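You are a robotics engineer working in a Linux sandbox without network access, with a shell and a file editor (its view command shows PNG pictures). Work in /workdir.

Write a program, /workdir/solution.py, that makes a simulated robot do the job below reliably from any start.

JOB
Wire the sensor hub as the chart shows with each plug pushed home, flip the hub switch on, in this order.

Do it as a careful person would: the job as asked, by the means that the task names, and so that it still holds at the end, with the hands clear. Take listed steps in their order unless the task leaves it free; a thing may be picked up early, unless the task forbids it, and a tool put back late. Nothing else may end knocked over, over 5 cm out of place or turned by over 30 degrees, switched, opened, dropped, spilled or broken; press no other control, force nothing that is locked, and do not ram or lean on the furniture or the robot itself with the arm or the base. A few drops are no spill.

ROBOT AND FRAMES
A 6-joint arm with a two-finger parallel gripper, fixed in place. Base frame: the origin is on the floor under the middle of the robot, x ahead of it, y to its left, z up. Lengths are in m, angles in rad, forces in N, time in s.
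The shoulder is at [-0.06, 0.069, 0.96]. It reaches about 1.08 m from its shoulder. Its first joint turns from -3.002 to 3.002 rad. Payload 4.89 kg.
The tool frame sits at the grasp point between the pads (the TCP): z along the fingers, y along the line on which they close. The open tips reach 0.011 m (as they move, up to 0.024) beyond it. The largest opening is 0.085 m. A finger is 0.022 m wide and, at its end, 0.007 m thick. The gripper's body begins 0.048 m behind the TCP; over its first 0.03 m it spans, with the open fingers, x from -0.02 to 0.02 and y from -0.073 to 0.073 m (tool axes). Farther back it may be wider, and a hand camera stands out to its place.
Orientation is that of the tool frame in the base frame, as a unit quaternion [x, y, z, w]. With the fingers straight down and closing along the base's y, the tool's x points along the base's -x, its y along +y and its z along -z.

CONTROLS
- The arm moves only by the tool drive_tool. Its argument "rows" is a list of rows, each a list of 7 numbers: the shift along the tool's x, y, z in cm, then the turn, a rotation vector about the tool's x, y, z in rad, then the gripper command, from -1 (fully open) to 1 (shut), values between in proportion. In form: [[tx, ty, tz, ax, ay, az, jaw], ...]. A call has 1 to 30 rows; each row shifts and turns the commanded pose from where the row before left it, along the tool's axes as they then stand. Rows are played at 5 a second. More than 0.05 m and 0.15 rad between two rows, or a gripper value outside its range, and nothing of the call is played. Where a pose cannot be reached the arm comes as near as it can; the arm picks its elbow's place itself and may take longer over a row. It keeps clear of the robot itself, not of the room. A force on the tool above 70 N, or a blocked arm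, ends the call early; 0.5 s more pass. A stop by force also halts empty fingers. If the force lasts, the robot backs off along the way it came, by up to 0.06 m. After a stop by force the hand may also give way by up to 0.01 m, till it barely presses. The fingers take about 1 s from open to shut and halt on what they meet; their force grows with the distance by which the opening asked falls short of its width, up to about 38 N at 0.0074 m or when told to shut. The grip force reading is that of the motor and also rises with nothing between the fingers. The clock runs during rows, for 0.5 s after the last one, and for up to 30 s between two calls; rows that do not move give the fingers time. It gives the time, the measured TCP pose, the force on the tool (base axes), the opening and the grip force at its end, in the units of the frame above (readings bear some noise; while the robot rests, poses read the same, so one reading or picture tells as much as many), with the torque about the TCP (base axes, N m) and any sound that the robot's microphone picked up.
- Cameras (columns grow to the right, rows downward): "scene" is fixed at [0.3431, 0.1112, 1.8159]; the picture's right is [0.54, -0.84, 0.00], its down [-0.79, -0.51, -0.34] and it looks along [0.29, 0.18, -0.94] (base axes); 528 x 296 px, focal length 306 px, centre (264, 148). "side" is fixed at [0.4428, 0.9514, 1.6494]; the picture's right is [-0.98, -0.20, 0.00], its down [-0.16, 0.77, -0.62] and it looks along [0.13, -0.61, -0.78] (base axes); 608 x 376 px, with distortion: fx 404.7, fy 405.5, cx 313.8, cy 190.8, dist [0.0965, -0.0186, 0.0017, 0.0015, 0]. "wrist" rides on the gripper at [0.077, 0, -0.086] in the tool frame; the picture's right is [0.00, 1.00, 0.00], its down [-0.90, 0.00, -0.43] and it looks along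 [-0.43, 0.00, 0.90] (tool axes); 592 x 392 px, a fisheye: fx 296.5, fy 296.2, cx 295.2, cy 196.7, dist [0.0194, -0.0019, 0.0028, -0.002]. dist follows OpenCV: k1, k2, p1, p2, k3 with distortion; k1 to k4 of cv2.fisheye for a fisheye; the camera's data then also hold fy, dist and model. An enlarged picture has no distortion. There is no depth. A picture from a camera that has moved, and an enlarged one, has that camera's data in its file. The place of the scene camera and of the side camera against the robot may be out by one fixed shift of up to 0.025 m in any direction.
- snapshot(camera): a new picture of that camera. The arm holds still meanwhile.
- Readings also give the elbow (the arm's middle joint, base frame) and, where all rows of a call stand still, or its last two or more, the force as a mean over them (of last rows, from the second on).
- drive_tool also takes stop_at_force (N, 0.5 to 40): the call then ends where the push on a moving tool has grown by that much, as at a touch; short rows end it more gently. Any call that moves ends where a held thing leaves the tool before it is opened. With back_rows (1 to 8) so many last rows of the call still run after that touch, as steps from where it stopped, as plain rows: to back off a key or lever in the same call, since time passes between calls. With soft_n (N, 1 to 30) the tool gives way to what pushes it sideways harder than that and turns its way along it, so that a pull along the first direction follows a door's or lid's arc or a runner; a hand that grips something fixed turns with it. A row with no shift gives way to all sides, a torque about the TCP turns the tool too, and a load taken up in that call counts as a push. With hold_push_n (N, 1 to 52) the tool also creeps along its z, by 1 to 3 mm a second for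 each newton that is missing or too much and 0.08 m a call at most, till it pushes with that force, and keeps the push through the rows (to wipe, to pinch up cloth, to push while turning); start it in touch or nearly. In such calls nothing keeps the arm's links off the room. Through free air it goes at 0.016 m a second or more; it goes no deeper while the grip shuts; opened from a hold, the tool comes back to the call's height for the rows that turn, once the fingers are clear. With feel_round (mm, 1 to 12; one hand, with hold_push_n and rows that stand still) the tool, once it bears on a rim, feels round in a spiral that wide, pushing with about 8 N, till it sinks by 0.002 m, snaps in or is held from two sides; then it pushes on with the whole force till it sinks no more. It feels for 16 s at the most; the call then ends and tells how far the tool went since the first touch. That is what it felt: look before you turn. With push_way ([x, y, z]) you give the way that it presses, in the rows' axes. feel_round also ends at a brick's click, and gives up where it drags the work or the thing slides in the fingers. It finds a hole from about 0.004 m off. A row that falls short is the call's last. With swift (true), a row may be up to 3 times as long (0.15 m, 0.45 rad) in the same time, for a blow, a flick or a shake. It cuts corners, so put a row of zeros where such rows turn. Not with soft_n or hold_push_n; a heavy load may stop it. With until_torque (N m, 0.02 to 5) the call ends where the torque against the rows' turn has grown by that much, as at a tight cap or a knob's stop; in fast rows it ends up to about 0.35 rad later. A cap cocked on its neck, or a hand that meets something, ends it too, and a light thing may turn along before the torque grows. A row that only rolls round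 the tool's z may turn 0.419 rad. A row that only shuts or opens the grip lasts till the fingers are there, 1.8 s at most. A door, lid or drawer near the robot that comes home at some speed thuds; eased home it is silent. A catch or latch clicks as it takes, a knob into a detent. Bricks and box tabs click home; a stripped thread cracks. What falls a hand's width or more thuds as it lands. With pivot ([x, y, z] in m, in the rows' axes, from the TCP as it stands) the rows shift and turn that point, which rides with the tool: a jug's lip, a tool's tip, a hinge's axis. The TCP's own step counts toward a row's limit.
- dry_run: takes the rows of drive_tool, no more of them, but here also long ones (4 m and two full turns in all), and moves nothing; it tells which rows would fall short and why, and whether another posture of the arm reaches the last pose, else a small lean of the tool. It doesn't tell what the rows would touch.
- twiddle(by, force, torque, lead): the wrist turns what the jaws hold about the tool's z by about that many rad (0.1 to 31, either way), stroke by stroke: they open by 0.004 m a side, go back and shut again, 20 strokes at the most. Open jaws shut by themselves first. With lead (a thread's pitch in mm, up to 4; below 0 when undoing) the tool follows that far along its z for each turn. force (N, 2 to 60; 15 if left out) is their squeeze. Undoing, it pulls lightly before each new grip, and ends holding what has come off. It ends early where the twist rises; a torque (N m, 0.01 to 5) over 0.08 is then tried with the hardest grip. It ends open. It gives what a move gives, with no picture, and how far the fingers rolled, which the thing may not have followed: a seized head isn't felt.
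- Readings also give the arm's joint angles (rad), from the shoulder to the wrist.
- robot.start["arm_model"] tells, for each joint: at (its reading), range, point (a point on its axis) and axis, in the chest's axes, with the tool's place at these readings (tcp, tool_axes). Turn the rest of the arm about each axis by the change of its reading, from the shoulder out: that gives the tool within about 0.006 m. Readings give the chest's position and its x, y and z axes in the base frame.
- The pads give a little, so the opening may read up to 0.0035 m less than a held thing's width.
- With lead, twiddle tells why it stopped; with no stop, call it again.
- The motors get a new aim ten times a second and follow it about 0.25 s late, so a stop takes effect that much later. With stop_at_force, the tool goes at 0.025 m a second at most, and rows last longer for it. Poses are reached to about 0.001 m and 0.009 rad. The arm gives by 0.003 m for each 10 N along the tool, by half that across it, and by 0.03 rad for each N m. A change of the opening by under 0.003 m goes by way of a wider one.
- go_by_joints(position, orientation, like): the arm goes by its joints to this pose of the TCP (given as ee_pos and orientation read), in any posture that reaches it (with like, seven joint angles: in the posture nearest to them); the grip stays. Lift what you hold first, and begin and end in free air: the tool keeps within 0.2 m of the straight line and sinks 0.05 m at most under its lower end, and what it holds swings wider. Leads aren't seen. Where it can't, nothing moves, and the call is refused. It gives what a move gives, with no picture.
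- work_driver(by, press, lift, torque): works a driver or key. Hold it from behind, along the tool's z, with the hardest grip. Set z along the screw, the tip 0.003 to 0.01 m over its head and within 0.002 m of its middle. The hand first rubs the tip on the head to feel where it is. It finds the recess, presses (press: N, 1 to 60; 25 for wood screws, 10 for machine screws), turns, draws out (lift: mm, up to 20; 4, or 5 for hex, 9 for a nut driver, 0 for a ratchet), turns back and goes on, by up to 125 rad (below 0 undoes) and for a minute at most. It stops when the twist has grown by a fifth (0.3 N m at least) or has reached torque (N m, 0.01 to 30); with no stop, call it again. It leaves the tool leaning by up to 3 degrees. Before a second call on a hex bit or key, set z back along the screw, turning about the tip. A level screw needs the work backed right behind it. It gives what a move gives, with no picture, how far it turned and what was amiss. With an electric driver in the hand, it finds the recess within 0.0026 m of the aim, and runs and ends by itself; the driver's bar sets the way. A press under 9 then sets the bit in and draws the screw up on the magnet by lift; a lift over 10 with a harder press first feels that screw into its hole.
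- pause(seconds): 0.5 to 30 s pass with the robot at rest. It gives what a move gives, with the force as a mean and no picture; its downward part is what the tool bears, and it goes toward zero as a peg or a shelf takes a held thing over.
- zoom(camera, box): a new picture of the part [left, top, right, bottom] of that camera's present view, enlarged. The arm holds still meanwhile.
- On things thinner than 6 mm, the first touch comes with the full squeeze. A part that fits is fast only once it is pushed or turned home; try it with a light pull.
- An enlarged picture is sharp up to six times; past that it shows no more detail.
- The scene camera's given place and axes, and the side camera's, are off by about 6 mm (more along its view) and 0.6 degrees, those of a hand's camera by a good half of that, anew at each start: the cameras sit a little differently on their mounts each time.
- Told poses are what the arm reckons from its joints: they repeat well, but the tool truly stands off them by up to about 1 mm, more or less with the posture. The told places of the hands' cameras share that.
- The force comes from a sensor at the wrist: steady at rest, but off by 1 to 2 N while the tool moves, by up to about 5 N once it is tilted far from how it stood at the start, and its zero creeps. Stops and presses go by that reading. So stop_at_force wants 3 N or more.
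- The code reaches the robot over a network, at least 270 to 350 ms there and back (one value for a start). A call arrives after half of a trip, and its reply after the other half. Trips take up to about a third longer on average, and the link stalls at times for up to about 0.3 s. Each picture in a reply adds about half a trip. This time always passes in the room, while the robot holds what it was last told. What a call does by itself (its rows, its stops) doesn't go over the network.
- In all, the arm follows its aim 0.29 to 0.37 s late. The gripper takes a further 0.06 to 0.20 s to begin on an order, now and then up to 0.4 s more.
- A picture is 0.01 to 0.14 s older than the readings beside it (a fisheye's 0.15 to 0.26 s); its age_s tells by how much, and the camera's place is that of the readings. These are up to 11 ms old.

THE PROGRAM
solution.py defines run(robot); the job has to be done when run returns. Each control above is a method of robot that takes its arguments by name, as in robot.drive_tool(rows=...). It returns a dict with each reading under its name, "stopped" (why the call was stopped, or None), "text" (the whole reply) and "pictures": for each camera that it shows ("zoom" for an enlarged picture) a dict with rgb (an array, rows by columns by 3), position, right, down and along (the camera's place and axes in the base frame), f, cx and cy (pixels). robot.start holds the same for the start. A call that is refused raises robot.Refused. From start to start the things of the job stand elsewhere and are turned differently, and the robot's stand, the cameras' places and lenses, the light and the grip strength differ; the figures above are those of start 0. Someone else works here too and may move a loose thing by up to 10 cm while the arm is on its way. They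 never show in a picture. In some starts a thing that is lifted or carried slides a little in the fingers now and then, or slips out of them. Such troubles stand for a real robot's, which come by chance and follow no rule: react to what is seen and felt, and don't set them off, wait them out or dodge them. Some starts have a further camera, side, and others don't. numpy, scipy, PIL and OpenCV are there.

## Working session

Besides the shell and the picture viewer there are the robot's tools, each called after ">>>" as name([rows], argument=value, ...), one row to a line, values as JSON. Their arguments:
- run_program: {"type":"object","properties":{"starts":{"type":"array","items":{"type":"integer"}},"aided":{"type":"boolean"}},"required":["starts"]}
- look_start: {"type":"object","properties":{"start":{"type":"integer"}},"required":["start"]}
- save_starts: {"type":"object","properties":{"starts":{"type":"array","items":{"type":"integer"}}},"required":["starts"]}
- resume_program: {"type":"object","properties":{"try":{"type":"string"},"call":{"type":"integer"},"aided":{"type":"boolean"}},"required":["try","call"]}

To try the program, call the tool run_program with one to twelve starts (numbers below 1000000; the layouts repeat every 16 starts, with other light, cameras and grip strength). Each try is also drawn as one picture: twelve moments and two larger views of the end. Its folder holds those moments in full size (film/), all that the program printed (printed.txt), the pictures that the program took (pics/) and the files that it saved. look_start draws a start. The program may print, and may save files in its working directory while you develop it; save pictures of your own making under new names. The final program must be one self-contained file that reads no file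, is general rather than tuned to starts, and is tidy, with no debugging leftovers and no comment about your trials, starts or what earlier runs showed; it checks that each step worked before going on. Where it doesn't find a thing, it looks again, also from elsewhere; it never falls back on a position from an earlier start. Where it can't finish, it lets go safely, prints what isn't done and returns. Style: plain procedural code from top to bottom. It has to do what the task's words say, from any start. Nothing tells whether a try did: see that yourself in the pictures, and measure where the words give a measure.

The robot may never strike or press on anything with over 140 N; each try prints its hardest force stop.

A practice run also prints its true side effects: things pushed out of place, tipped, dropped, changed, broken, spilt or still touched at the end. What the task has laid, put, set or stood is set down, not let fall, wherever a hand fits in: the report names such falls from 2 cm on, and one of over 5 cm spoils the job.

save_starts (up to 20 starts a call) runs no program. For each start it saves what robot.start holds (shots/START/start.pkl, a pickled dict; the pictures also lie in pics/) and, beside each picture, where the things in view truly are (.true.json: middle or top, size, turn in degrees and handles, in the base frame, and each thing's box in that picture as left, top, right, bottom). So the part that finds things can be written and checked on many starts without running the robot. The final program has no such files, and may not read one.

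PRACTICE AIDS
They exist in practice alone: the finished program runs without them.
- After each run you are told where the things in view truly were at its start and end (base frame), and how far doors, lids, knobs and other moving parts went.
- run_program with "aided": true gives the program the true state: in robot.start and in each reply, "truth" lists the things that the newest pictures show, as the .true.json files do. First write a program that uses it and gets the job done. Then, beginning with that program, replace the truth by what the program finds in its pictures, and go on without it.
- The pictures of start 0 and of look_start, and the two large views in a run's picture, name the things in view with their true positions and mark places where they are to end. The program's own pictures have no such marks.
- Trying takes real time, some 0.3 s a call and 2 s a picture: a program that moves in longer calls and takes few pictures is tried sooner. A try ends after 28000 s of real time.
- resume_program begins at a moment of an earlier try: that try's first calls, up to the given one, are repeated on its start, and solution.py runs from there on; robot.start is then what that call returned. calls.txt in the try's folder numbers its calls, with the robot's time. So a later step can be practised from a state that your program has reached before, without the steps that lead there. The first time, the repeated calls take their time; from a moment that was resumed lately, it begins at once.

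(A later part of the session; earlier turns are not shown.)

```bash
cd /workdir; ls; ls dev dev/parts; cat dev/mk.sh; cat dev/parts/p0.py dev/parts/p1.py
```

```text
dev
pics
runs
shots
solution.py
start0
dev:
S.py
base.py
cam.py
data.py
g.png
g2.png
g3.png
grid.py
lg.sh
ma.png
mb.png
mk.sh
mont.py
mos.py
parts
parts_v1
t1.py
t10.py
t11.py
t12.py
t13.py
t2.py
t3.py
t4.py
t5.py
t6.py
t7.py
t8.py
t9.py
tr.py
vs.py

dev/parts:
dbg_collect.py
dbg_exp1.py
dbg_log.py
p0.py
p1.py
p2.py
p3.py
p4.py
p5.py
#!/bin/bash
# mk.sh [debug part] : builds dev/S.py and solution.py
cd /workdir; cat dev/parts/p[0-9].py > dev/S.py
if [ -n "$1" ]; then cat dev/S.py $(for p in "$@"; do echo dev/parts/$p.py; done) > solution.py; else cp dev/S.py solution.py; fi
"""Wire the sensor hub as its chart shows, then turn the hub's switch on.

All places are in the bench frame: x points into the sockets and is zero on their faces, y runs
to the left along the row of sockets, z is the height over the bench top. Until the sockets are
measured, that frame is a rough guess.
"""
import cv2
import numpy as np
from scipy import ndimage
from scipy.optimize import least_squares, linear_sum_assignment, minimize
from scipy.spatial.transform import Rotation

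# The equipment (m).
ROUGH_BENCH_HEIGHT = 0.74
SOCKET_HEIGHT, SOCKET_RADIUS, SOCKET_COUNT = 0.040, 0.0045, 10
BOX_HEIGHT, TOPPER_HEIGHT = 0.072, 0.13
KNOB_SETBACK, KNOB_HEIGHT = 0.050, 0.094
BODY_HALF_LENGTH, BODY_HALF_WIDTH, PLUG_HALF_LENGTH = 0.015, 0.0075, 0.027
PIN_LENGTH, CABLE_RADIUS, LEAD_LENGTH = 0.012, 0.002, 0.45
COLOURS = ("red", "yellow", "green", "blue", "white")

# The arm and the hand (m, degrees).
WRIST_SETBACK, WRIST_OFFSET, WRIST_REACH, WRIST_RANGE = 0.242, 0.13, 0.90, 168
CAMERA_IN_TOOL = np.array([0.077, 0.0, -0.086])
FINGER_SLOPE = 0.15
FULL_OPENING, GRASP_OPENING, SHUT = 0.085, 0.024, 0.0
TIP_REACH, PAD_HALF_WIDTH, FINGER_THICKNESS = 0.0235, 0.011, 0.007

# The way of working (m, degrees, N).
TRAVEL_HEIGHT, SWING_HEIGHT, CARRY_HEIGHT = 0.14, 0.17, 0.08
LANE = -0.075
LEAN = 15
GRIP_DEPTH = 0.019
PUSH_FORCE, SNAG_FORCE = 18, 15
MOST_ATTEMPTS = 22

# Parts of the hand camera's picture to enlarge (pixels).
WIDE_BOX = (100, 20, 492, 260)
ROW_BOX = (125, 50, 467, 245)
CHART_BOX = (115, 30, 477, 250)
SURVEY_BOX = (100, 0, 492, 260)
CLOSE_BOX = (176, 0, 416, 236)
HAND_BOX = (206, 180, 386, 360)
SOCKET_BOX = (216, 37, 376, 197)

MAP_STEP = 0.001
PLUG_SCORE, OUTLINE_SCORE = 0.45, 0.32

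X, Y, Z = np.eye(3)
TOOL_DOWN = np.diag([-1.0, 1.0, -1.0])


class Trouble(Exception):
    """A step of the job can't be done."""


# ---------------------------------------------------------------- geometry and pictures

def turn(axis, degrees):
    return Rotation.from_rotvec(np.radians(degrees) * np.asarray(axis, float)).as_matrix()


def hand_axes(yaw=0.0, tilt=0.0):
    """Tool axes with the fingers down, the camera looking towards yaw, raised by tilt."""
    return turn(Z, yaw) @ turn(Y, -tilt) @ TOOL_DOWN


def between(axes, yaw, other_axes, other_yaw, part):
    """Tool axes part of the way from one attitude to another, going round as the yaws count."""
    lean, other_lean = turn(Z, -yaw) @ axes, turn(Z, -other_yaw) @ other_axes
    change = Rotation.from_matrix(lean.T @ other_lean).as_rotvec()
    return turn(Z, yaw + part * (other_yaw - yaw)) @ lean @ Rotation.from_rotvec(part * change).as_matrix()


def heading(degrees):
    return np.array([np.cos(np.radians(degrees)), np.sin(np.radians(degrees)), 0.0])


def wrapped(degrees, middle=0.0):
    return (degrees - middle + 180.0) % 360.0 - 180.0 + middle


def placed(cell, picture, mount=np.zeros(6)):
    """A picture with its camera's place in the bench frame, corrected by the mount's error."""
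    u, _, vt = np.linalg.svd(np.array([picture["right"], picture["down"], picture["along"]]))
    axes = u @ vt @ cell["axes"]
    position = (np.array(picture["position"]) - cell["origin"]) @ cell["axes"]
    return {"raw": picture, "rgb": np.ascontiguousarray(picture["rgb"]), "f": picture["f"],
            "centre": np.array([picture["cx"], picture["cy"]]),
            "position": position + mount[:3] @ axes,
            "axes": Rotation.from_rotvec(mount[3:]).as_matrix().T @ axes}


def project(view, points):
    local = (np.asarray(points) - view["position"]) @ view["axes"].T
    return view["centre"] + view["f"] * local[..., :2] / np.maximum(local[..., 2:], 1e-6)


def sight_line(view, pixel):
    flat = (np.asarray(pixel, float) - view["centre"]) / view["f"]
    line = np.concatenate([flat, np.ones_like(flat[..., :1])], -1) @ view["axes"]
    return line / np.linalg.norm(line, axis=-1, keepdims=True)


def slide_to(view, point, axis, level):
    """Where the line of sight through a point meets the plane point[axis] = level."""
    line = point - view["position"]
    reach = (level - view["position"][axis]) / line[..., axis]
    return view["position"] + line * reach[..., None]


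def sheet_points(corner, across, down, width, height, step):
    """The points of a flat sheet, as rows by columns by 3."""
    u, v = np.meshgrid(np.arange(0, width, step), np.arange(0, height, step))
    return np.asarray(corner, float) + u[..., None] * across + v[..., None] * down


def sample(view, points, image=None):
    """The picture (or an image of the same view) at these points; zero outside of it."""
    pixels = np.clip(project(view, points), -9999, 9999).astype(np.float32)
    image = view["rgb"] if image is None else image
    return cv2.remap(image, pixels[..., 0], pixels[..., 1], cv2.INTER_LINEAR)


def disc(radius):
    size = 2 * int(round(radius)) + 1
    return cv2.getStructuringElement(cv2.MORPH_ELLIPSE, (size, size))


def opened(mask, radius):
    return cv2.morphologyEx(mask.astype(np.uint8), cv2.MORPH_OPEN, disc(radius)) > 0


def blobs(mask, least):
    """The connected parts of a mask with at least that many pixels, largest first."""
    labels, _ = ndimage.label(mask)
    sizes = np.bincount(labels.ravel())[1:]
    return [labels == k + 1 for k in np.argsort(-sizes) if sizes[k] >= least]


def chroma(rgb):
    """Logarithms of red over green and of blue over green: they hardly change in a shadow."""
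    logs = np.log(rgb.astype(np.float32) + 6)
    return logs[..., 0] - logs[..., 1], logs[..., 2] - logs[..., 1]


def is_bench(rgb):
    red, blue = chroma(rgb)
    return (red < -0.25) & (np.abs(blue) < 0.2) & (rgb[..., 1] > 25)


def hues(rgb):
    """Masks of the four strong colours."""
    red, blue = chroma(rgb)
    lit = rgb.max(-1) > 25
    return {"red": lit & (red > 0.45) & (blue > -0.5),
            "yellow": lit & (red > -0.2) & (red < 0.45) & (blue < -0.33),
            "green": lit & (red <= -0.2) & (blue < -0.24),
            "blue": lit & (red < 0) & (blue > 0.32)}


# ---------------------------------------------------------------- the arm

def tool_pose(cell):
    reading = cell["reading"]
    position = (np.array(reading["ee_pos"]) - cell["origin"]) @ cell["axes"]
    return position, cell["axes"].T @ Rotation.from_quat(reading["orientation"]).as_matrix()


def tool_yaw(cell):
    """The hand's yaw, counted on through full turns as the wrist's joint counts them."""
    side = tool_pose(cell)[1][:, 1]
    joints = cell["reading"]["joint angles"]
    rough = np.degrees(joints[0] - joints[-1] - np.arctan2(cell["axes"][1, 0], cell["axes"][0, 0]))
    return wrapped(np.degrees(np.arctan2(-side[0], side[1])), rough)


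def jaw_command(opening):
    return float(np.clip(1 - 2 * opening / FULL_OPENING, -1, 1))


def drive(cell, rows, **options):
    """Plays rows (shifts in m) at the present opening. Tells whether they all ran."""
    jaw = jaw_command(cell["opening"])
    rows = [[*map(float, 100 * np.array(row[:3])), *map(float, row[3:]), jaw] for row in rows]
    for first in range(0, len(rows), 30):
        cell["reading"] = cell["robot"].drive_tool(rows=rows[first:first + 30], **options)
        cell["heard"] += [line for line in cell["reading"]["text"].splitlines() if "heard" in line]
        if cell["reading"]["stopped"]:
            return False
    return True


def rest(cell, rows=2):
    drive(cell, [np.zeros(6)] * rows)


def set_opening(cell, opening):
    cell["opening"] = opening
    rest(cell, 1)


def rows_through(cell, poses, step):
    rows = []
    position, axes = tool_pose(cell)
    for goal, goal_axes in poses:
        shift, twist = np.asarray(goal) - position, Rotation.from_matrix(axes.T @ goal_axes).as_rotvec()
        count = int(max(np.linalg.norm(shift) / step, np.linalg.norm(twist) / 0.13)) + 1
        for _ in range(count):
            rows.append([*(shift @ axes / count), *(twist / count)])
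            axes = axes @ Rotation.from_rotvec(twist / count).as_matrix()
        position = np.asarray(goal)
    return rows


def move(cell, *poses, step=0.04, **options):
    """Goes straight from pose to pose and settles. Tells whether nothing stopped it."""
    done = drive(cell, rows_through(cell, poses, step) + [np.zeros(6)] * 2, **options)
    if not done:
        rest(cell)
    return done


def shift_by(cell, shift, rows=1, **options):
    """Shifts the commanded pose, whatever the tool presses on."""
    return drive(cell, [[*(np.asarray(shift) @ tool_pose(cell)[1] / rows), 0, 0, 0]] * rows, **options)


def look(cell, box):
    return placed(cell, cell["robot"].zoom(camera="wrist", box=list(box))["pictures"]["zoom"],
                  cell["mount"])


def in_reach(cell, position, axes):
    wrist = position - WRIST_SETBACK * axes[:, 2]
    return np.linalg.norm(wrist - shoulder(cell)) < WRIST_REACH


def shoulder(cell):
    start = cell["robot"].start
    point = np.array(start["chest position"]) + np.array(start["arm_model"]["point"][0]) @ start["chest axes"]
    return (point - cell["origin"]) @ cell["axes"]


def yaw_limits(cell, position, axes):
    """The least and the greatest yaw that the wrist's joint allows at this place."""
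    x, y, _ = position - WRIST_SETBACK * axes[:, 2] - shoulder(cell)
    middle = np.degrees(np.arctan2(y, x) - np.arcsin(min(WRIST_OFFSET / np.hypot(x, y), 1)))
    return middle - WRIST_RANGE, middle + WRIST_RANGE


def look_from(cell, place, yaw, tilt, box):
    """Opens the hand wide, takes its camera to a place and gets an enlarged picture."""
    axes = hand_axes(yaw, tilt)
    cell["opening"] = FULL_OPENING
    travel(cell, np.asarray(place, float) - axes @ CAMERA_IN_TOOL, yaw, axes)
    return look(cell, box)


def look_at(cell, target, offset, box):
    """Looks down at a target from that far off, or from as near to there as the arm reaches."""
    place = np.asarray(target, float) + offset
    for _ in range(30):
        x, y, z = target - place
        axes = turn(X, np.degrees(np.arctan2(y, -z))) @ hand_axes(0, np.degrees(np.arctan2(x, np.hypot(y, z))) - 10)
        if in_reach(cell, place - axes @ CAMERA_IN_TOOL, axes):
            break
        inward = (shoulder(cell) - place) * [1, 1, 0]
        place += 0.01 * inward / np.linalg.norm(inward)
    cell["opening"] = FULL_OPENING
    travel(cell, place - axes @ CAMERA_IN_TOOL, 0, axes)
    return look(cell, box)


def travel(cell, goal, yaw, axes):
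    """Rises clear of the equipment, crosses over and turns, and comes down to the goal."""
    here, here_axes = tool_pose(cell)
    start_yaw = tool_yaw(cell)
    poses = []
    if here[2] < TRAVEL_HEIGHT:
        here = np.array([here[0], here[1], TRAVEL_HEIGHT])
        poses.append((here, here_axes))
    above = np.array([goal[0], goal[1], max(goal[2], TRAVEL_HEIGHT)])
    poses += [(here + part * (above - here), between(here_axes, start_yaw, axes, yaw, part))
              for part in ((1 / 3, 2 / 3, 1) if abs(yaw - start_yaw) > 120 else (1,))]
    if goal[2] < above[2]:
        poses.append((goal, axes))
    move(cell, *poses)
```

```bash
cd /workdir; cat dev/parts/p2.py dev/parts/p3.py
```

```text
# ---------------------------------------------------------------- the sockets

def rebase(cell, origin, yaw):
    """Moves the bench frame to a point and heading given in it."""
    cell["origin"] = cell["origin"] + cell["axes"] @ origin
    cell["axes"] = cell["axes"] @ turn(Z, yaw)


def knob_and_row(view):
    """The red knob's place and the heading of the row, which has an orange device on either side."""
    step = 0.002
    corner = view["position"] * [1, 1, 0] + [-0.1, -0.7, KNOB_HEIGHT - 0.008]
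    points = sheet_points(corner, X, Y, 0.8, 1.4, step)
    red, blue = chroma(sample(view, points))
    knobs = blobs(opened((red > 0.6) & (blue > -0.45), 0.009 / step), 80)
    orange = blobs(opened((red > 0.15) & (blue < -0.6), 0.010 / step), 150)
    if len(orange) < 2:
        return None
    right, left = sorted((points[part].mean(0) for part in orange[:2]), key=lambda p: p[1])
    yaw = np.degrees(np.arctan2(right[0] - left[0], left[1] - right[1]))
    for knob in (points[part].mean(0) for part in knobs):
        if abs((knob - left) @ heading(yaw)) < 0.04 and right[1] < knob[1] < left[1]:
            return knob, yaw
    return None


def find_row(cell):
    """Sets the bench frame roughly, with the switch's knob at y = 0."""
    scene = placed(cell, cell["robot"].start["pictures"]["scene"])
    points = sheet_points([0.0, -1.2, 0.0], X, Y, 1.6, 2.4, 0.01)
    bench = opened(is_bench(sample(scene, points)), 3)
    middle = points[bench].mean(0) if bench.any() else np.array([0.8, 0.0, 0.0])
    for back, aside in ((0.30, 0.05), (0.22, 0.2), (0.22, -0.15), (0.40, 0.05), (0.15, 0.05)):
        found = knob_and_row(look_from(cell, middle + [-back, aside, 0.52], 0, 10, WIDE_BOX))
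        if found:
            knob, yaw = found
            rebase(cell, knob * [1, 1, 0] - KNOB_SETBACK * heading(yaw), yaw)
            return
    raise Trouble("the hub was not found")


def holes_seen(view):
    """Lines of sight to the dark round holes in the faces of the row."""
    step, half = 0.0004, 17
    corner = [0.0, view["position"][1] + 0.3, SOCKET_HEIGHT + 0.028]
    points = sheet_points(corner, -Y, -Z, 0.6, 0.056, step)
    grey = sample(view, points).max(-1).astype(np.float32)
    inside = cv2.erode((grey > 0).astype(np.uint8), disc(half)) > 0
    radius = np.hypot(*np.mgrid[-half:half + 1, -half:half + 1]) * step
    pattern = np.clip((radius - SOCKET_RADIUS) / step / 2, -0.5, 0.5).astype(np.float32)
    padded = cv2.copyMakeBorder(np.log(grey + 5), *[half] * 4, cv2.BORDER_REPLICATE)
    match = cv2.matchTemplate(padded, pattern, cv2.TM_CCOEFF_NORMED) * inside
    lines = []
    for row, column in np.argwhere((match > 0.82) & (match == ndimage.maximum_filter(match, 41))):
        near = np.s_[max(row - 4, 0):row + 5, max(column - 4, 0):column + 5]
        weights = np.maximum(match[near] - 0.9 * match[row, column], 0)
        middle = np.average(points[near].reshape(-1, 3), 0, weights.ravel())
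        lines.append(sight_line(view, project(view, middle)))
    return lines


def fit_sockets(views):
    """Fits the row of sockets and the hand camera's mounting error to the holes in these views.

    Gives (mount, a point on the row, its yaw, each socket's y from there), or None.
    """
    seen = [(view, line, slide_to(view, view["position"] + line, 2, SOCKET_HEIGHT))
            for view in views for line in holes_seen(view)]
    if len(seen) < 2 * SOCKET_COUNT:
        return None
    places = np.array([place for _, _, place in seen])
    trials = [(x, slope) for x in np.arange(-0.04, 0.04, 0.002) for slope in np.arange(-0.1, 0.1, 0.01)]
    off = min((np.abs(places[:, 0] - x - slope * places[:, 1]) for x, slope in trials),
              key=lambda off: np.minimum(off, 0.012).sum())
    seen = sorted((s for s, d in zip(seen, off) if d < 0.012), key=lambda s: s[2][1])
    gaps = np.flatnonzero(np.diff([place[1] for _, _, place in seen]) > 0.015) + 1
    groups = np.split(np.arange(len(seen)), gaps)
    if len(groups) > SOCKET_COUNT:
        groups = [group for group in groups if len(group) > 1]
    if len(groups) != SOCKET_COUNT:
        return None
    members = [(k, *seen[i]) for k, group in enumerate(groups) for i in group]

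    def misses(values):
        shift, twist = values[:3], Rotation.from_rotvec(values[3:6]).as_matrix()
        out = [shift / 0.01, values[3:6] / 0.02]
        for k, view, line, _ in members:
            hole = [values[6] + values[7] * values[9 + k], values[9 + k], values[8]]
            eye = view["position"] + shift @ view["axes"]
            out.append(np.cross(hole - eye, twist @ view["axes"] @ line @ view["axes"]) / 0.001)
        return np.concatenate(out)

    first = [0] * 8 + [SOCKET_HEIGHT] + [seen[group[0]][2][1] for group in groups]
    fit = least_squares(misses, first, x_scale=0.001, loss="soft_l1", f_scale=0.5)
    if np.median(np.abs(fit.fun)) > 0.5:
        return None
    x, slope, height = fit.x[6:9]
    return (fit.x[:6], np.array([x, 0.0, height - SOCKET_HEIGHT]), -np.degrees(np.arctan(slope)),
            fit.x[9:] * np.hypot(1, slope))


def label_above(view, y):
    """What is printed over a socket, dark on light, 4 pixels to the millimetre."""
    points = sheet_points([0.0, y + 0.028, BOX_HEIGHT + 0.002], -Y, -Z, 0.056, 0.026, 0.00025)
    return cv2.cvtColor(sample(view, points), cv2.COLOR_RGB2GRAY)


def measure_sockets(cell):
    """Fixes the bench frame and the camera's mount. Gives each socket's y and its label."""
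    pictures = []
    for aside in (0.0, 0.04, -0.04):
        for y, yaw in ((-0.19, 0), (-0.02, -35), (-0.02, 0), (0.11, 0), (0.10, 35), (0.26, 0)):
            place, tilt = ([-0.16, y + aside, 0.21], 20) if yaw else ([-0.20, y + aside, 0.17], 42)
            pictures.append(look_from(cell, place, yaw, tilt, ROW_BOX)["raw"])
        fit = fit_sockets([placed(cell, picture) for picture in pictures])
        if fit:
            cell["mount"], origin, yaw, sockets = fit
            rebase(cell, origin, yaw)
            views = [placed(cell, picture, cell["mount"]) for picture in pictures]
            level = [view for view in views if abs(view["axes"][2, 1]) < 0.2]
            labels = [label_above(min(level, key=lambda v: abs(v["position"][1] - y)), y) for y in sockets]
            return sockets, labels
    raise Trouble("the sockets were not found")


# ---------------------------------------------------------------- the chart

def colour_bars(rgb):
    """The chart's coloured bars from the top down, each as (colour, left end, right end)."""
    bars = []
    for colour, mask in hues(rgb).items():
        for part in blobs(opened(mask, 1), 300):
            pixels = np.argwhere(part)[:, ::-1].astype(float)
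            middle = pixels.mean(0)
            spreads, ways = np.linalg.eigh(np.cov(pixels.T))
            way = ways[:, 1] * np.sign(ways[0, 1])
            if spreads[1] > 60 * spreads[0] and way[0] > 0.8:
                left, right = np.percentile((pixels - middle) @ way, [0.5, 99.5])
                bars.append((colour, middle + left * way, middle + right * way))
                break
    return sorted(bars, key=lambda bar: bar[1][1])


def chart_field(grey, to_picture, row, left, right, size):
    """A field of the chart, straightened. Its sides count in bar lengths from the bars' left end."""
    u, v = np.meshgrid(np.linspace(left, right, size[0]), np.linspace(row - 0.52, row + 0.16, size[1]))
    pixels = cv2.perspectiveTransform(np.dstack([u, v]), to_picture).astype(np.float32)
    return cv2.remap(grey, pixels[..., 0], pixels[..., 1], cv2.INTER_LINEAR)


def trimmed(field):
    """Dark print on a light field, cut to the print's own extent."""
    ink = field < (np.percentile(field, 3) + np.percentile(field, 80)) / 2
    rim = np.ones_like(ink)
    rim[2:-2, 2:-2] = False
    rows, columns = np.nonzero(ink & ~ndimage.binary_propagation(ink & rim, mask=ink))
    if len(rows) < 50:
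        return field
    return field[max(rows.min() - 3, 0):rows.max() + 4, max(columns.min() - 3, 0):columns.max() + 4]


def chart_rows(rgb):
    """The chart's rows as (lead's colour, picture of the device's name, picture of the port's number).

    The white bar doesn't stand out from the paper: its row is the one that completes the column of
    dark number fields.
    """
    bars = colour_bars(rgb)
    if len(bars) != len(COLOURS) - 1:
        return None
    grey = cv2.cvtColor(rgb, cv2.COLOR_RGB2GRAY)
    ends = np.array([end for _, *both in bars for end in both])
    for white in range(len(COLOURS)):
        grid = np.array([(side, row) for row in range(len(COLOURS)) if row != white for side in (0, 1)], float)
        to_picture, _ = cv2.findHomography(grid, ends)
        if to_picture is None or np.abs(cv2.perspectiveTransform(grid[None], to_picture) - ends).max() > 3:
            continue
        names = [chart_field(grey, to_picture, row, -0.595, -0.02, (240, 80)) for row in range(len(COLOURS))]
        numbers = [chart_field(grey, to_picture, row, 1.02, 1.19, (80, 80)) for row in range(len(COLOURS))]
        if all(np.median(number) < 0.6 * np.median(name) for name, number in zip(names, numbers)):
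            colours = [bar[0] for bar in bars]
            colours.insert(white, "white")
            return [(colour, trimmed(name), trimmed(255 - number))
                    for colour, name, number in zip(colours, names, numbers)]
    return None


def likeness(label, print_, widths, heights):
    """How well a piece of the chart's print matches a label, at the best of these sizes (pixels)."""
    label = cv2.GaussianBlur(label, (0, 0), 1.5)
    sizes = [(width, height) for width in widths for height in heights]
    patterns = (cv2.GaussianBlur(cv2.resize(print_, size, interpolation=cv2.INTER_AREA), (0, 0), 1.5)
                for size in sizes)
    return max(cv2.matchTemplate(label, pattern, cv2.TM_CCOEFF_NORMED).max() for pattern in patterns)


def pair_up(rows, sockets, labels):
    """Matches the chart's print with the labels. Gives each colour's two sockets, or None."""
    scores = []
    for _, name, number in rows:
        scores.append([likeness(label, name, range(150, 216, 5), range(26, 54, 4)) for label in labels])
        scores.append([likeness(label, number, range(38, 62, 4), range(58, 78, 4)) for label in labels])
    scores = np.array(scores)
    _, chosen = linear_sum_assignment(-scores)
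    if scores[np.arange(len(chosen)), chosen].min() < 0.7:
        return None
    return {row[0]: sorted(sockets[chosen[2 * k:2 * k + 2]]) for k, row in enumerate(rows)}


def read_chart(cell, sockets, labels):
    for back, aside in ((0.12, 0.0), (0.12, 0.09), (0.12, -0.09), (0.22, 0.0), (0.06, 0.04), (0.06, -0.04)):
        view = look_from(cell, [-back, np.median(sockets) + aside, 0.42], 0, 42, CHART_BOX)
        rows = chart_rows(view["rgb"][::-1, ::-1].copy())
        wiring = rows and pair_up(rows, sockets, labels)
        if wiring:
            return wiring
    raise Trouble("the chart could not be read")


# ---------------------------------------------------------------- finding plugs

def bench_map(view, middle, reach):
    """The bench round a point as seen from above: where each colour is, and any other thing."""
    corner = [middle[0] - reach, middle[1] - reach, BODY_HALF_WIDTH]
    points = sheet_points(corner, X, Y, 2 * reach, 2 * reach, MAP_STEP)
    picture = cv2.GaussianBlur(view["rgb"], (0, 0), 0.8)
    picture[max(int(view["centre"][1] + FINGER_SLOPE * view["f"]), 0):] = 0
    rgb = sample(view, points, picture)
    red, blue = chroma(rgb)
    in_front = points[..., 0] < -0.002
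    bench = opened(is_bench(rgb), 3) & in_front
    if not bench.any():
        return None
    tint = np.median(red[bench])
    bench &= red < 0.7 * tint
    whole = blobs(cv2.morphologyEx(bench.astype(np.uint8), cv2.MORPH_CLOSE, disc(10)), 1)[0]
    outline = cv2.convexHull(np.argwhere(whole)[:, ::-1].astype(np.int32))
    top = cv2.erode(cv2.fillConvexPoly(np.zeros(bench.shape, np.uint8), outline, 1), disc(1)) > 0
    nearest = ndimage.distance_transform_edt(~(bench & top), return_distances=False, return_indices=True)
    light = np.log(rgb.sum(-1) + 18.0)
    light -= cv2.GaussianBlur(light[tuple(nearest)], (0, 0), 6)
    colours = {colour: mask & in_front for colour, mask in hues(rgb).items()}
    strong = np.any(list(colours.values()), 0)
    grey = top & ~strong & (red > 0.5 * tint)
    colours["white"] = grey & (light > 0.2)
    dark = (light < -0.3) & (red > 0.65 * tint) & (np.hypot(red, blue) < 0.45) & (rgb.max(-1) > 0)
    return {"view": view, "points": points, "top": top, "colours": colours, "things": grey | strong, "dark": dark}


def on_map(bench, image, points):
    """The values of one of a bench map's images where these points show in it."""
    flat = slide_to(bench["view"], points, 2, BODY_HALF_WIDTH) - bench["points"][0, 0]
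    return ndimage.map_coordinates(image, np.moveaxis(flat[..., 1::-1] / MAP_STEP, -1, 0), float, order=1)


def plug_pattern():
    """Points round a plug whose pin is at +x, with weights for its own colour, for dark and for any thing."""
    y, x = np.mgrid[-14:15, -40:41] * MAP_STEP
    body = (np.abs(x) < BODY_HALF_LENGTH) & (np.abs(y) < BODY_HALF_WIDTH)
    axis = np.abs(y) < 0.0035
    rim = (np.abs(x) < BODY_HALF_LENGTH + 0.006) & ~body & ~axis
    pin, boot = (axis & (side * x > 0.017) & (side * x < 0.026) for side in (1, -1))
    tail = (np.abs(y) < 0.0015) & (x < -0.029)
    parts = ([(body, 0.6), (rim, -0.4), (tail, 0.12), (boot, -0.2)], [(boot, 0.3), (pin, -0.08)],
             [(pin, 0.1)])
    weights = np.dstack([sum(part * weight / part.sum() for part, weight in layer) for layer in parts])
    return np.dstack([x, y, 0 * x]), weights.astype(np.float32)


def plug_layers(bench, colour):
    layers = np.dstack([bench["colours"][colour], bench["dark"], bench["things"]])
    return cv2.GaussianBlur(layers.astype(np.float32), (0, 0), 1)


def best_match(layers, spot, reach):
    """The best match of the plug's pattern within reach of a pixel: score, pixel and yaw."""
    _, weights = plug_pattern()
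    half = np.array(weights.shape[1::-1]) // 2 + reach
    matches = []
    for yaw in range(-180, 180, 4):
        frame = turn(Z, yaw)[:2, :2]
        patch = cv2.warpAffine(layers, np.column_stack([frame, spot - frame @ half]), (2 * half + 1).tolist(),
                               flags=cv2.INTER_LINEAR | cv2.WARP_INVERSE_MAP)
        _, score, _, place = cv2.minMaxLoc(cv2.matchTemplate(patch, weights, cv2.TM_CCORR))
        matches.append((score, spot + frame @ (np.array(place) - reach), yaw))
    return max(matches, key=lambda match: match[0])


def plugs_on(bench, colour):
    """The plugs of one colour on a bench map, each with its middle, its pin's yaw and a score."""
    layers = plug_layers(bench, colour)
    searched = np.ones(layers.shape[:2], np.float32)
    plugs = []
    for _ in range(8):
        density = cv2.GaussianBlur(layers[..., 0], (0, 0), 6) * searched
        _, peak, _, spot = cv2.minMaxLoc(density)
        if peak < 0.45:
            break
        score, pixel, yaw = best_match(layers, np.array(spot), 16)
        if score < PLUG_SCORE:
            cv2.circle(searched, spot, 18, 0, -1)
            continue
        middle = bench["points"][0, 0] + np.append(pixel * MAP_STEP, 0)
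        x, y, _ = np.moveaxis((bench["points"] - middle) @ turn(Z, yaw), -1, 0)
        layers[(np.abs(x) < PLUG_HALF_LENGTH) & (np.abs(y) < BODY_HALF_WIDTH + 0.001)] = 0
        plugs.append({"colour": colour, "middle": middle, "yaw": yaw, "pitch": 0, "score": score, "bench": bench})
    return plugs


def loose_plugs(cell, bench, colours):
    """The plugs on a bench map, without those in sockets."""
    if bench is None:
        return []
    taken = [slide_to(bench["view"], np.array([-BODY_HALF_LENGTH, y, SOCKET_HEIGHT]), 2, BODY_HALF_WIDTH)
             for y in cell["plugged"]]
    return [plug for colour in colours for plug in plugs_on(bench, colour)
            if all(np.linalg.norm(plug["middle"] - place) > 0.018 for place in taken)]


def survey(cell, colours, aside):
    """Looks along the whole bench for loose plugs of these colours, at most as many as are missing."""
    stations = np.mean(cell["sockets"]) + aside + np.array([-0.27, 0.03, 0.33])
    if tool_pose(cell)[0][1] > stations[1]:
        stations = stations[::-1]
    seen = []
    for y in stations:
        view = look_at(cell, [-0.145, y, 0.0], 0.38 * Z, SURVEY_BOX)
        seen += loose_plugs(cell, bench_map(view, [-0.16, y], 0.25), colours)

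    def slant(plug):
        return np.linalg.norm((plug["middle"] - plug["bench"]["view"]["position"])[:2])

    plugs = []
    for plug in sorted(seen, key=lambda plug: 0.7 * slant(plug) - plug["score"]):
        same = [other for other in plugs if other["colour"] == plug["colour"]]
        apart = [0.012 if other["bench"] is plug["bench"] else 0.026 for other in same]
        if len(same) < len(free_sockets(cell, plug["colour"])) and all(
                np.linalg.norm(plug["middle"] - other["middle"]) > least for other, least in zip(same, apart)):
            plugs.append(plug)
    return plugs


def free_sockets(cell, colour):
    return [y for y in cell["wiring"][colour] if y not in cell["plugged"]]


def plug_axes(yaw, pitch):
    return turn(Z, yaw) @ turn(Y, -pitch)


def close_look(cell, plug):
    """Finds a plug again from close above, and its height and pitch from a second view. Or gives None."""
    target = plug["middle"] * [1, 1, 0]
    first = bench_map(look_at(cell, target, [-0.01, 0.0, 0.29], CLOSE_BOX), target, 0.13)
    plug = min(loose_plugs(cell, first, [plug["colour"]]), default=None,
               key=lambda other: np.linalg.norm(other["middle"] - target))
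    if plug is None or np.linalg.norm(plug["middle"] - target) > 0.03:
        return None
    eye = first["view"]["position"]
    offset = eye - target + [-0.06, -0.13 if target[1] > -0.1 else 0.13, -0.03]
    second = bench_map(look_at(cell, target, offset, CLOSE_BOX), target, 0.08)
    if second is None:
        return None
    points, weights = plug_pattern()
    maps = [(bench, plug_layers(bench, plug["colour"])) for bench in (first, second)]

    def mismatch(pose):
        spots = pose[:3] / 1000 + points @ plug_axes(*2 * pose[3:]).T
        return -sum((on_map(bench, layers[..., k], spots) * weights[..., k]).sum()
                    for bench, layers in maps for k in range(3)) / 2

    line = plug["middle"] - eye
    start = min((np.array([*1000 * (eye + line * (z - eye[2]) / line[2]), plug["yaw"] / 2, pitch / 2])
                 for z in np.arange(0.0075, 0.05, 0.004) for pitch in (-24, -12, 0, 12, 24)), key=mismatch)
    fit = minimize(mismatch, start, method="Nelder-Mead",
                   options={"initial_simplex": start + 2 * np.eye(6, 5), "xatol": 0.1, "fatol": 0.001})
    if -fit.fun < PLUG_SCORE:
        return None
    middle = np.append(fit.x[:2] / 1000, max(fit.x[2] / 1000, BODY_HALF_WIDTH))
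    steepest = np.degrees(np.arcsin(min((middle[2] - BODY_HALF_WIDTH) / BODY_HALF_LENGTH, 0.6)))
    return {**plug, "middle": middle, "yaw": 2 * fit.x[3], "pitch": np.clip(2 * fit.x[4], -steepest, steepest),
            "score": -fit.fun}


def cable_track(plug, steps):
    """Follows the cable from a plug's boot, 1 cm a step. Gives points on it, each with the yaw towards the plug."""
    bench, yaw = plug["bench"], plug["yaw"]
    own = cv2.GaussianBlur(bench["colours"][plug["colour"]].astype(np.float32), (0, 0), 1.5)
    boot = plug["middle"] - PLUG_HALF_LENGTH * plug_axes(yaw, plug["pitch"])[:, 0]
    point = slide_to(bench["view"], boot, 2, CABLE_RADIUS)
    track = []
    for _ in range(steps):
        yaws = yaw + np.arange(-32, 33, 4)
        rays = point - np.linspace(0.004, 0.022, 10)[:, None, None] * np.array([heading(a) for a in yaws])
        cover = on_map(bench, own, rays).mean(0)
        if cover.max() < 0.3:
            break
        yaw = yaws[cover.argmax()]
        point = point - 0.01 * heading(yaw)
        track.append((point, yaw))
    return track


def plug_outline(sight):
    """Points and outward normals of a plug's outline as seen from behind and above. Its pin is at +x."""
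    ahead = np.array([-sight[2], 0.0, sight[0]]) / np.hypot(sight[0], sight[2])
    edges = []

    def line(start, end, rounding, normal, count):
        edges.extend((point + rounding * normal, normal) for point in np.linspace(start, end, count))

    def arc(x, radius, rounding, sign, count):
        for angle in np.linspace(-0.9, 0.9, count):
            across, up = np.sin(angle) * Y, np.cos(angle)
            normal = sign * (across + up * ahead)
            edges.append((x * X + radius * (across + up * Z) + rounding * normal, normal))

    line([0.0117, -0.0045, 0.0042], [0.0117, 0.0045, 0.0042], 0.0033, ahead, 16)
    arc(0.0253, 0.0022, 0.0017, 1, 12)
    arc(-BODY_HALF_LENGTH, 0.0049, 0, 1, 16)
    arc(-PLUG_HALF_LENGTH, 0.0031, 0, -1, 8)
    for side in (-Y, Y):
        line(0.0042 * (side + Z) + 0.0117 * X, 0.0042 * (side + Z) - 0.0117 * X, 0.0029, side, 8)
        line(0.0042 * (side + Z) - 0.0117 * X, 0.0042 * (side - Z) - 0.0117 * X, 0.0031, side, 6)
        line(0.0046 * side - [0.0117, 0, 0.0042], 0.0052 * side - [0.0117, 0, 0.0042], 0.003, -ahead, 3)
        line(0.0039 * side + 0.022 * X, 0.0039 * side + 0.025 * X, 0, side, 5)
        line(0.0047 * side - 0.016 * X, 0.0033 * side - 0.026 * X, 0, side, 9)
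    return [np.array(part) for part in zip(*edges)]


def fit_outline(view, outline, guess, spans):
    """Searches that far round a guess (x, y, z, pitch) for the pose at which the picture changes most
    sharply across an outline. Gives the pose and that contrast."""
    points, normals = outline
    red, blue = chroma(view["rgb"])
    features = np.dstack([red, blue, 0.7 * np.log(view["rgb"].sum(-1, np.float32) + 18)])
    pose, spans, steps = np.array(guess, float), np.array(spans, float), np.array([0.001, 0.001, 0.001, 5.0])
    for blur in (0.0007, 0.00035, 0.0002):
        ranges = [np.arange(-round(span / step), round(span / step) + 1) * step for span, step in zip(spans, steps)]
        poses = pose + np.stack(np.meshgrid(*ranges), -1).reshape(-1, 4)
        axes = Rotation.from_rotvec(np.radians(poses[:, 3:]) * -Y).as_matrix()
        image = cv2.GaussianBlur(features, (0, 0), blur * view["f"] / np.linalg.norm(pose[:3] - view["position"]))
        outside, inside = (sample(view, poses[:, None, :3] + (points + gap * normals) @ axes.transpose(0, 2, 1), image)
                           for gap in (blur, -blur))
        change = np.linalg.norm(outside - inside, axis=-1)
        scores = (change / (change + 0.25)).mean(1)
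        pose = poses[scores.argmax()]
        spans, steps = np.minimum(spans, steps * [3.2, 0.8, 3.2, 1.2]), steps / 2.5
    return pose, scores.max()


def plug_seen(view, colour, guess, spans):
    """The pose (x, y, z, pitch) of a plug that points at the sockets, if it shows near the guess."""
    pose, score = fit_outline(view, plug_outline(guess[:3] - view["position"]), guess, spans)
    top = sheet_points([-0.009, -0.004, BODY_HALF_WIDTH], X, Y, 0.018, 0.008, 0.001)
    masks = hues(sample(view, pose[:3] + top @ plug_axes(0, pose[3]).T))
    masks["white"] = ~np.any(list(masks.values()), 0)
    return pose if score > OUTLINE_SCORE and max(masks, key=lambda name: masks[name].mean()) == colour else None


def hole_seen(view, socket):
    """The middle of a socket's hole, corrected by this view if it shows there."""
    angles = np.linspace(0, 2 * np.pi, 48, endpoint=False)
    normals = np.outer(np.sin(angles), Y) + np.outer(np.cos(angles), Z)
    known = np.array([0.0, socket, SOCKET_HEIGHT])
    pose, score = fit_outline(view, (SOCKET_RADIUS * normals, normals), [*known, 0], [0, 0.003, 0.004, 0])
    return known + (pose[:3] - known) * [0, 1, 0.5] if score > 0.4 else known
```

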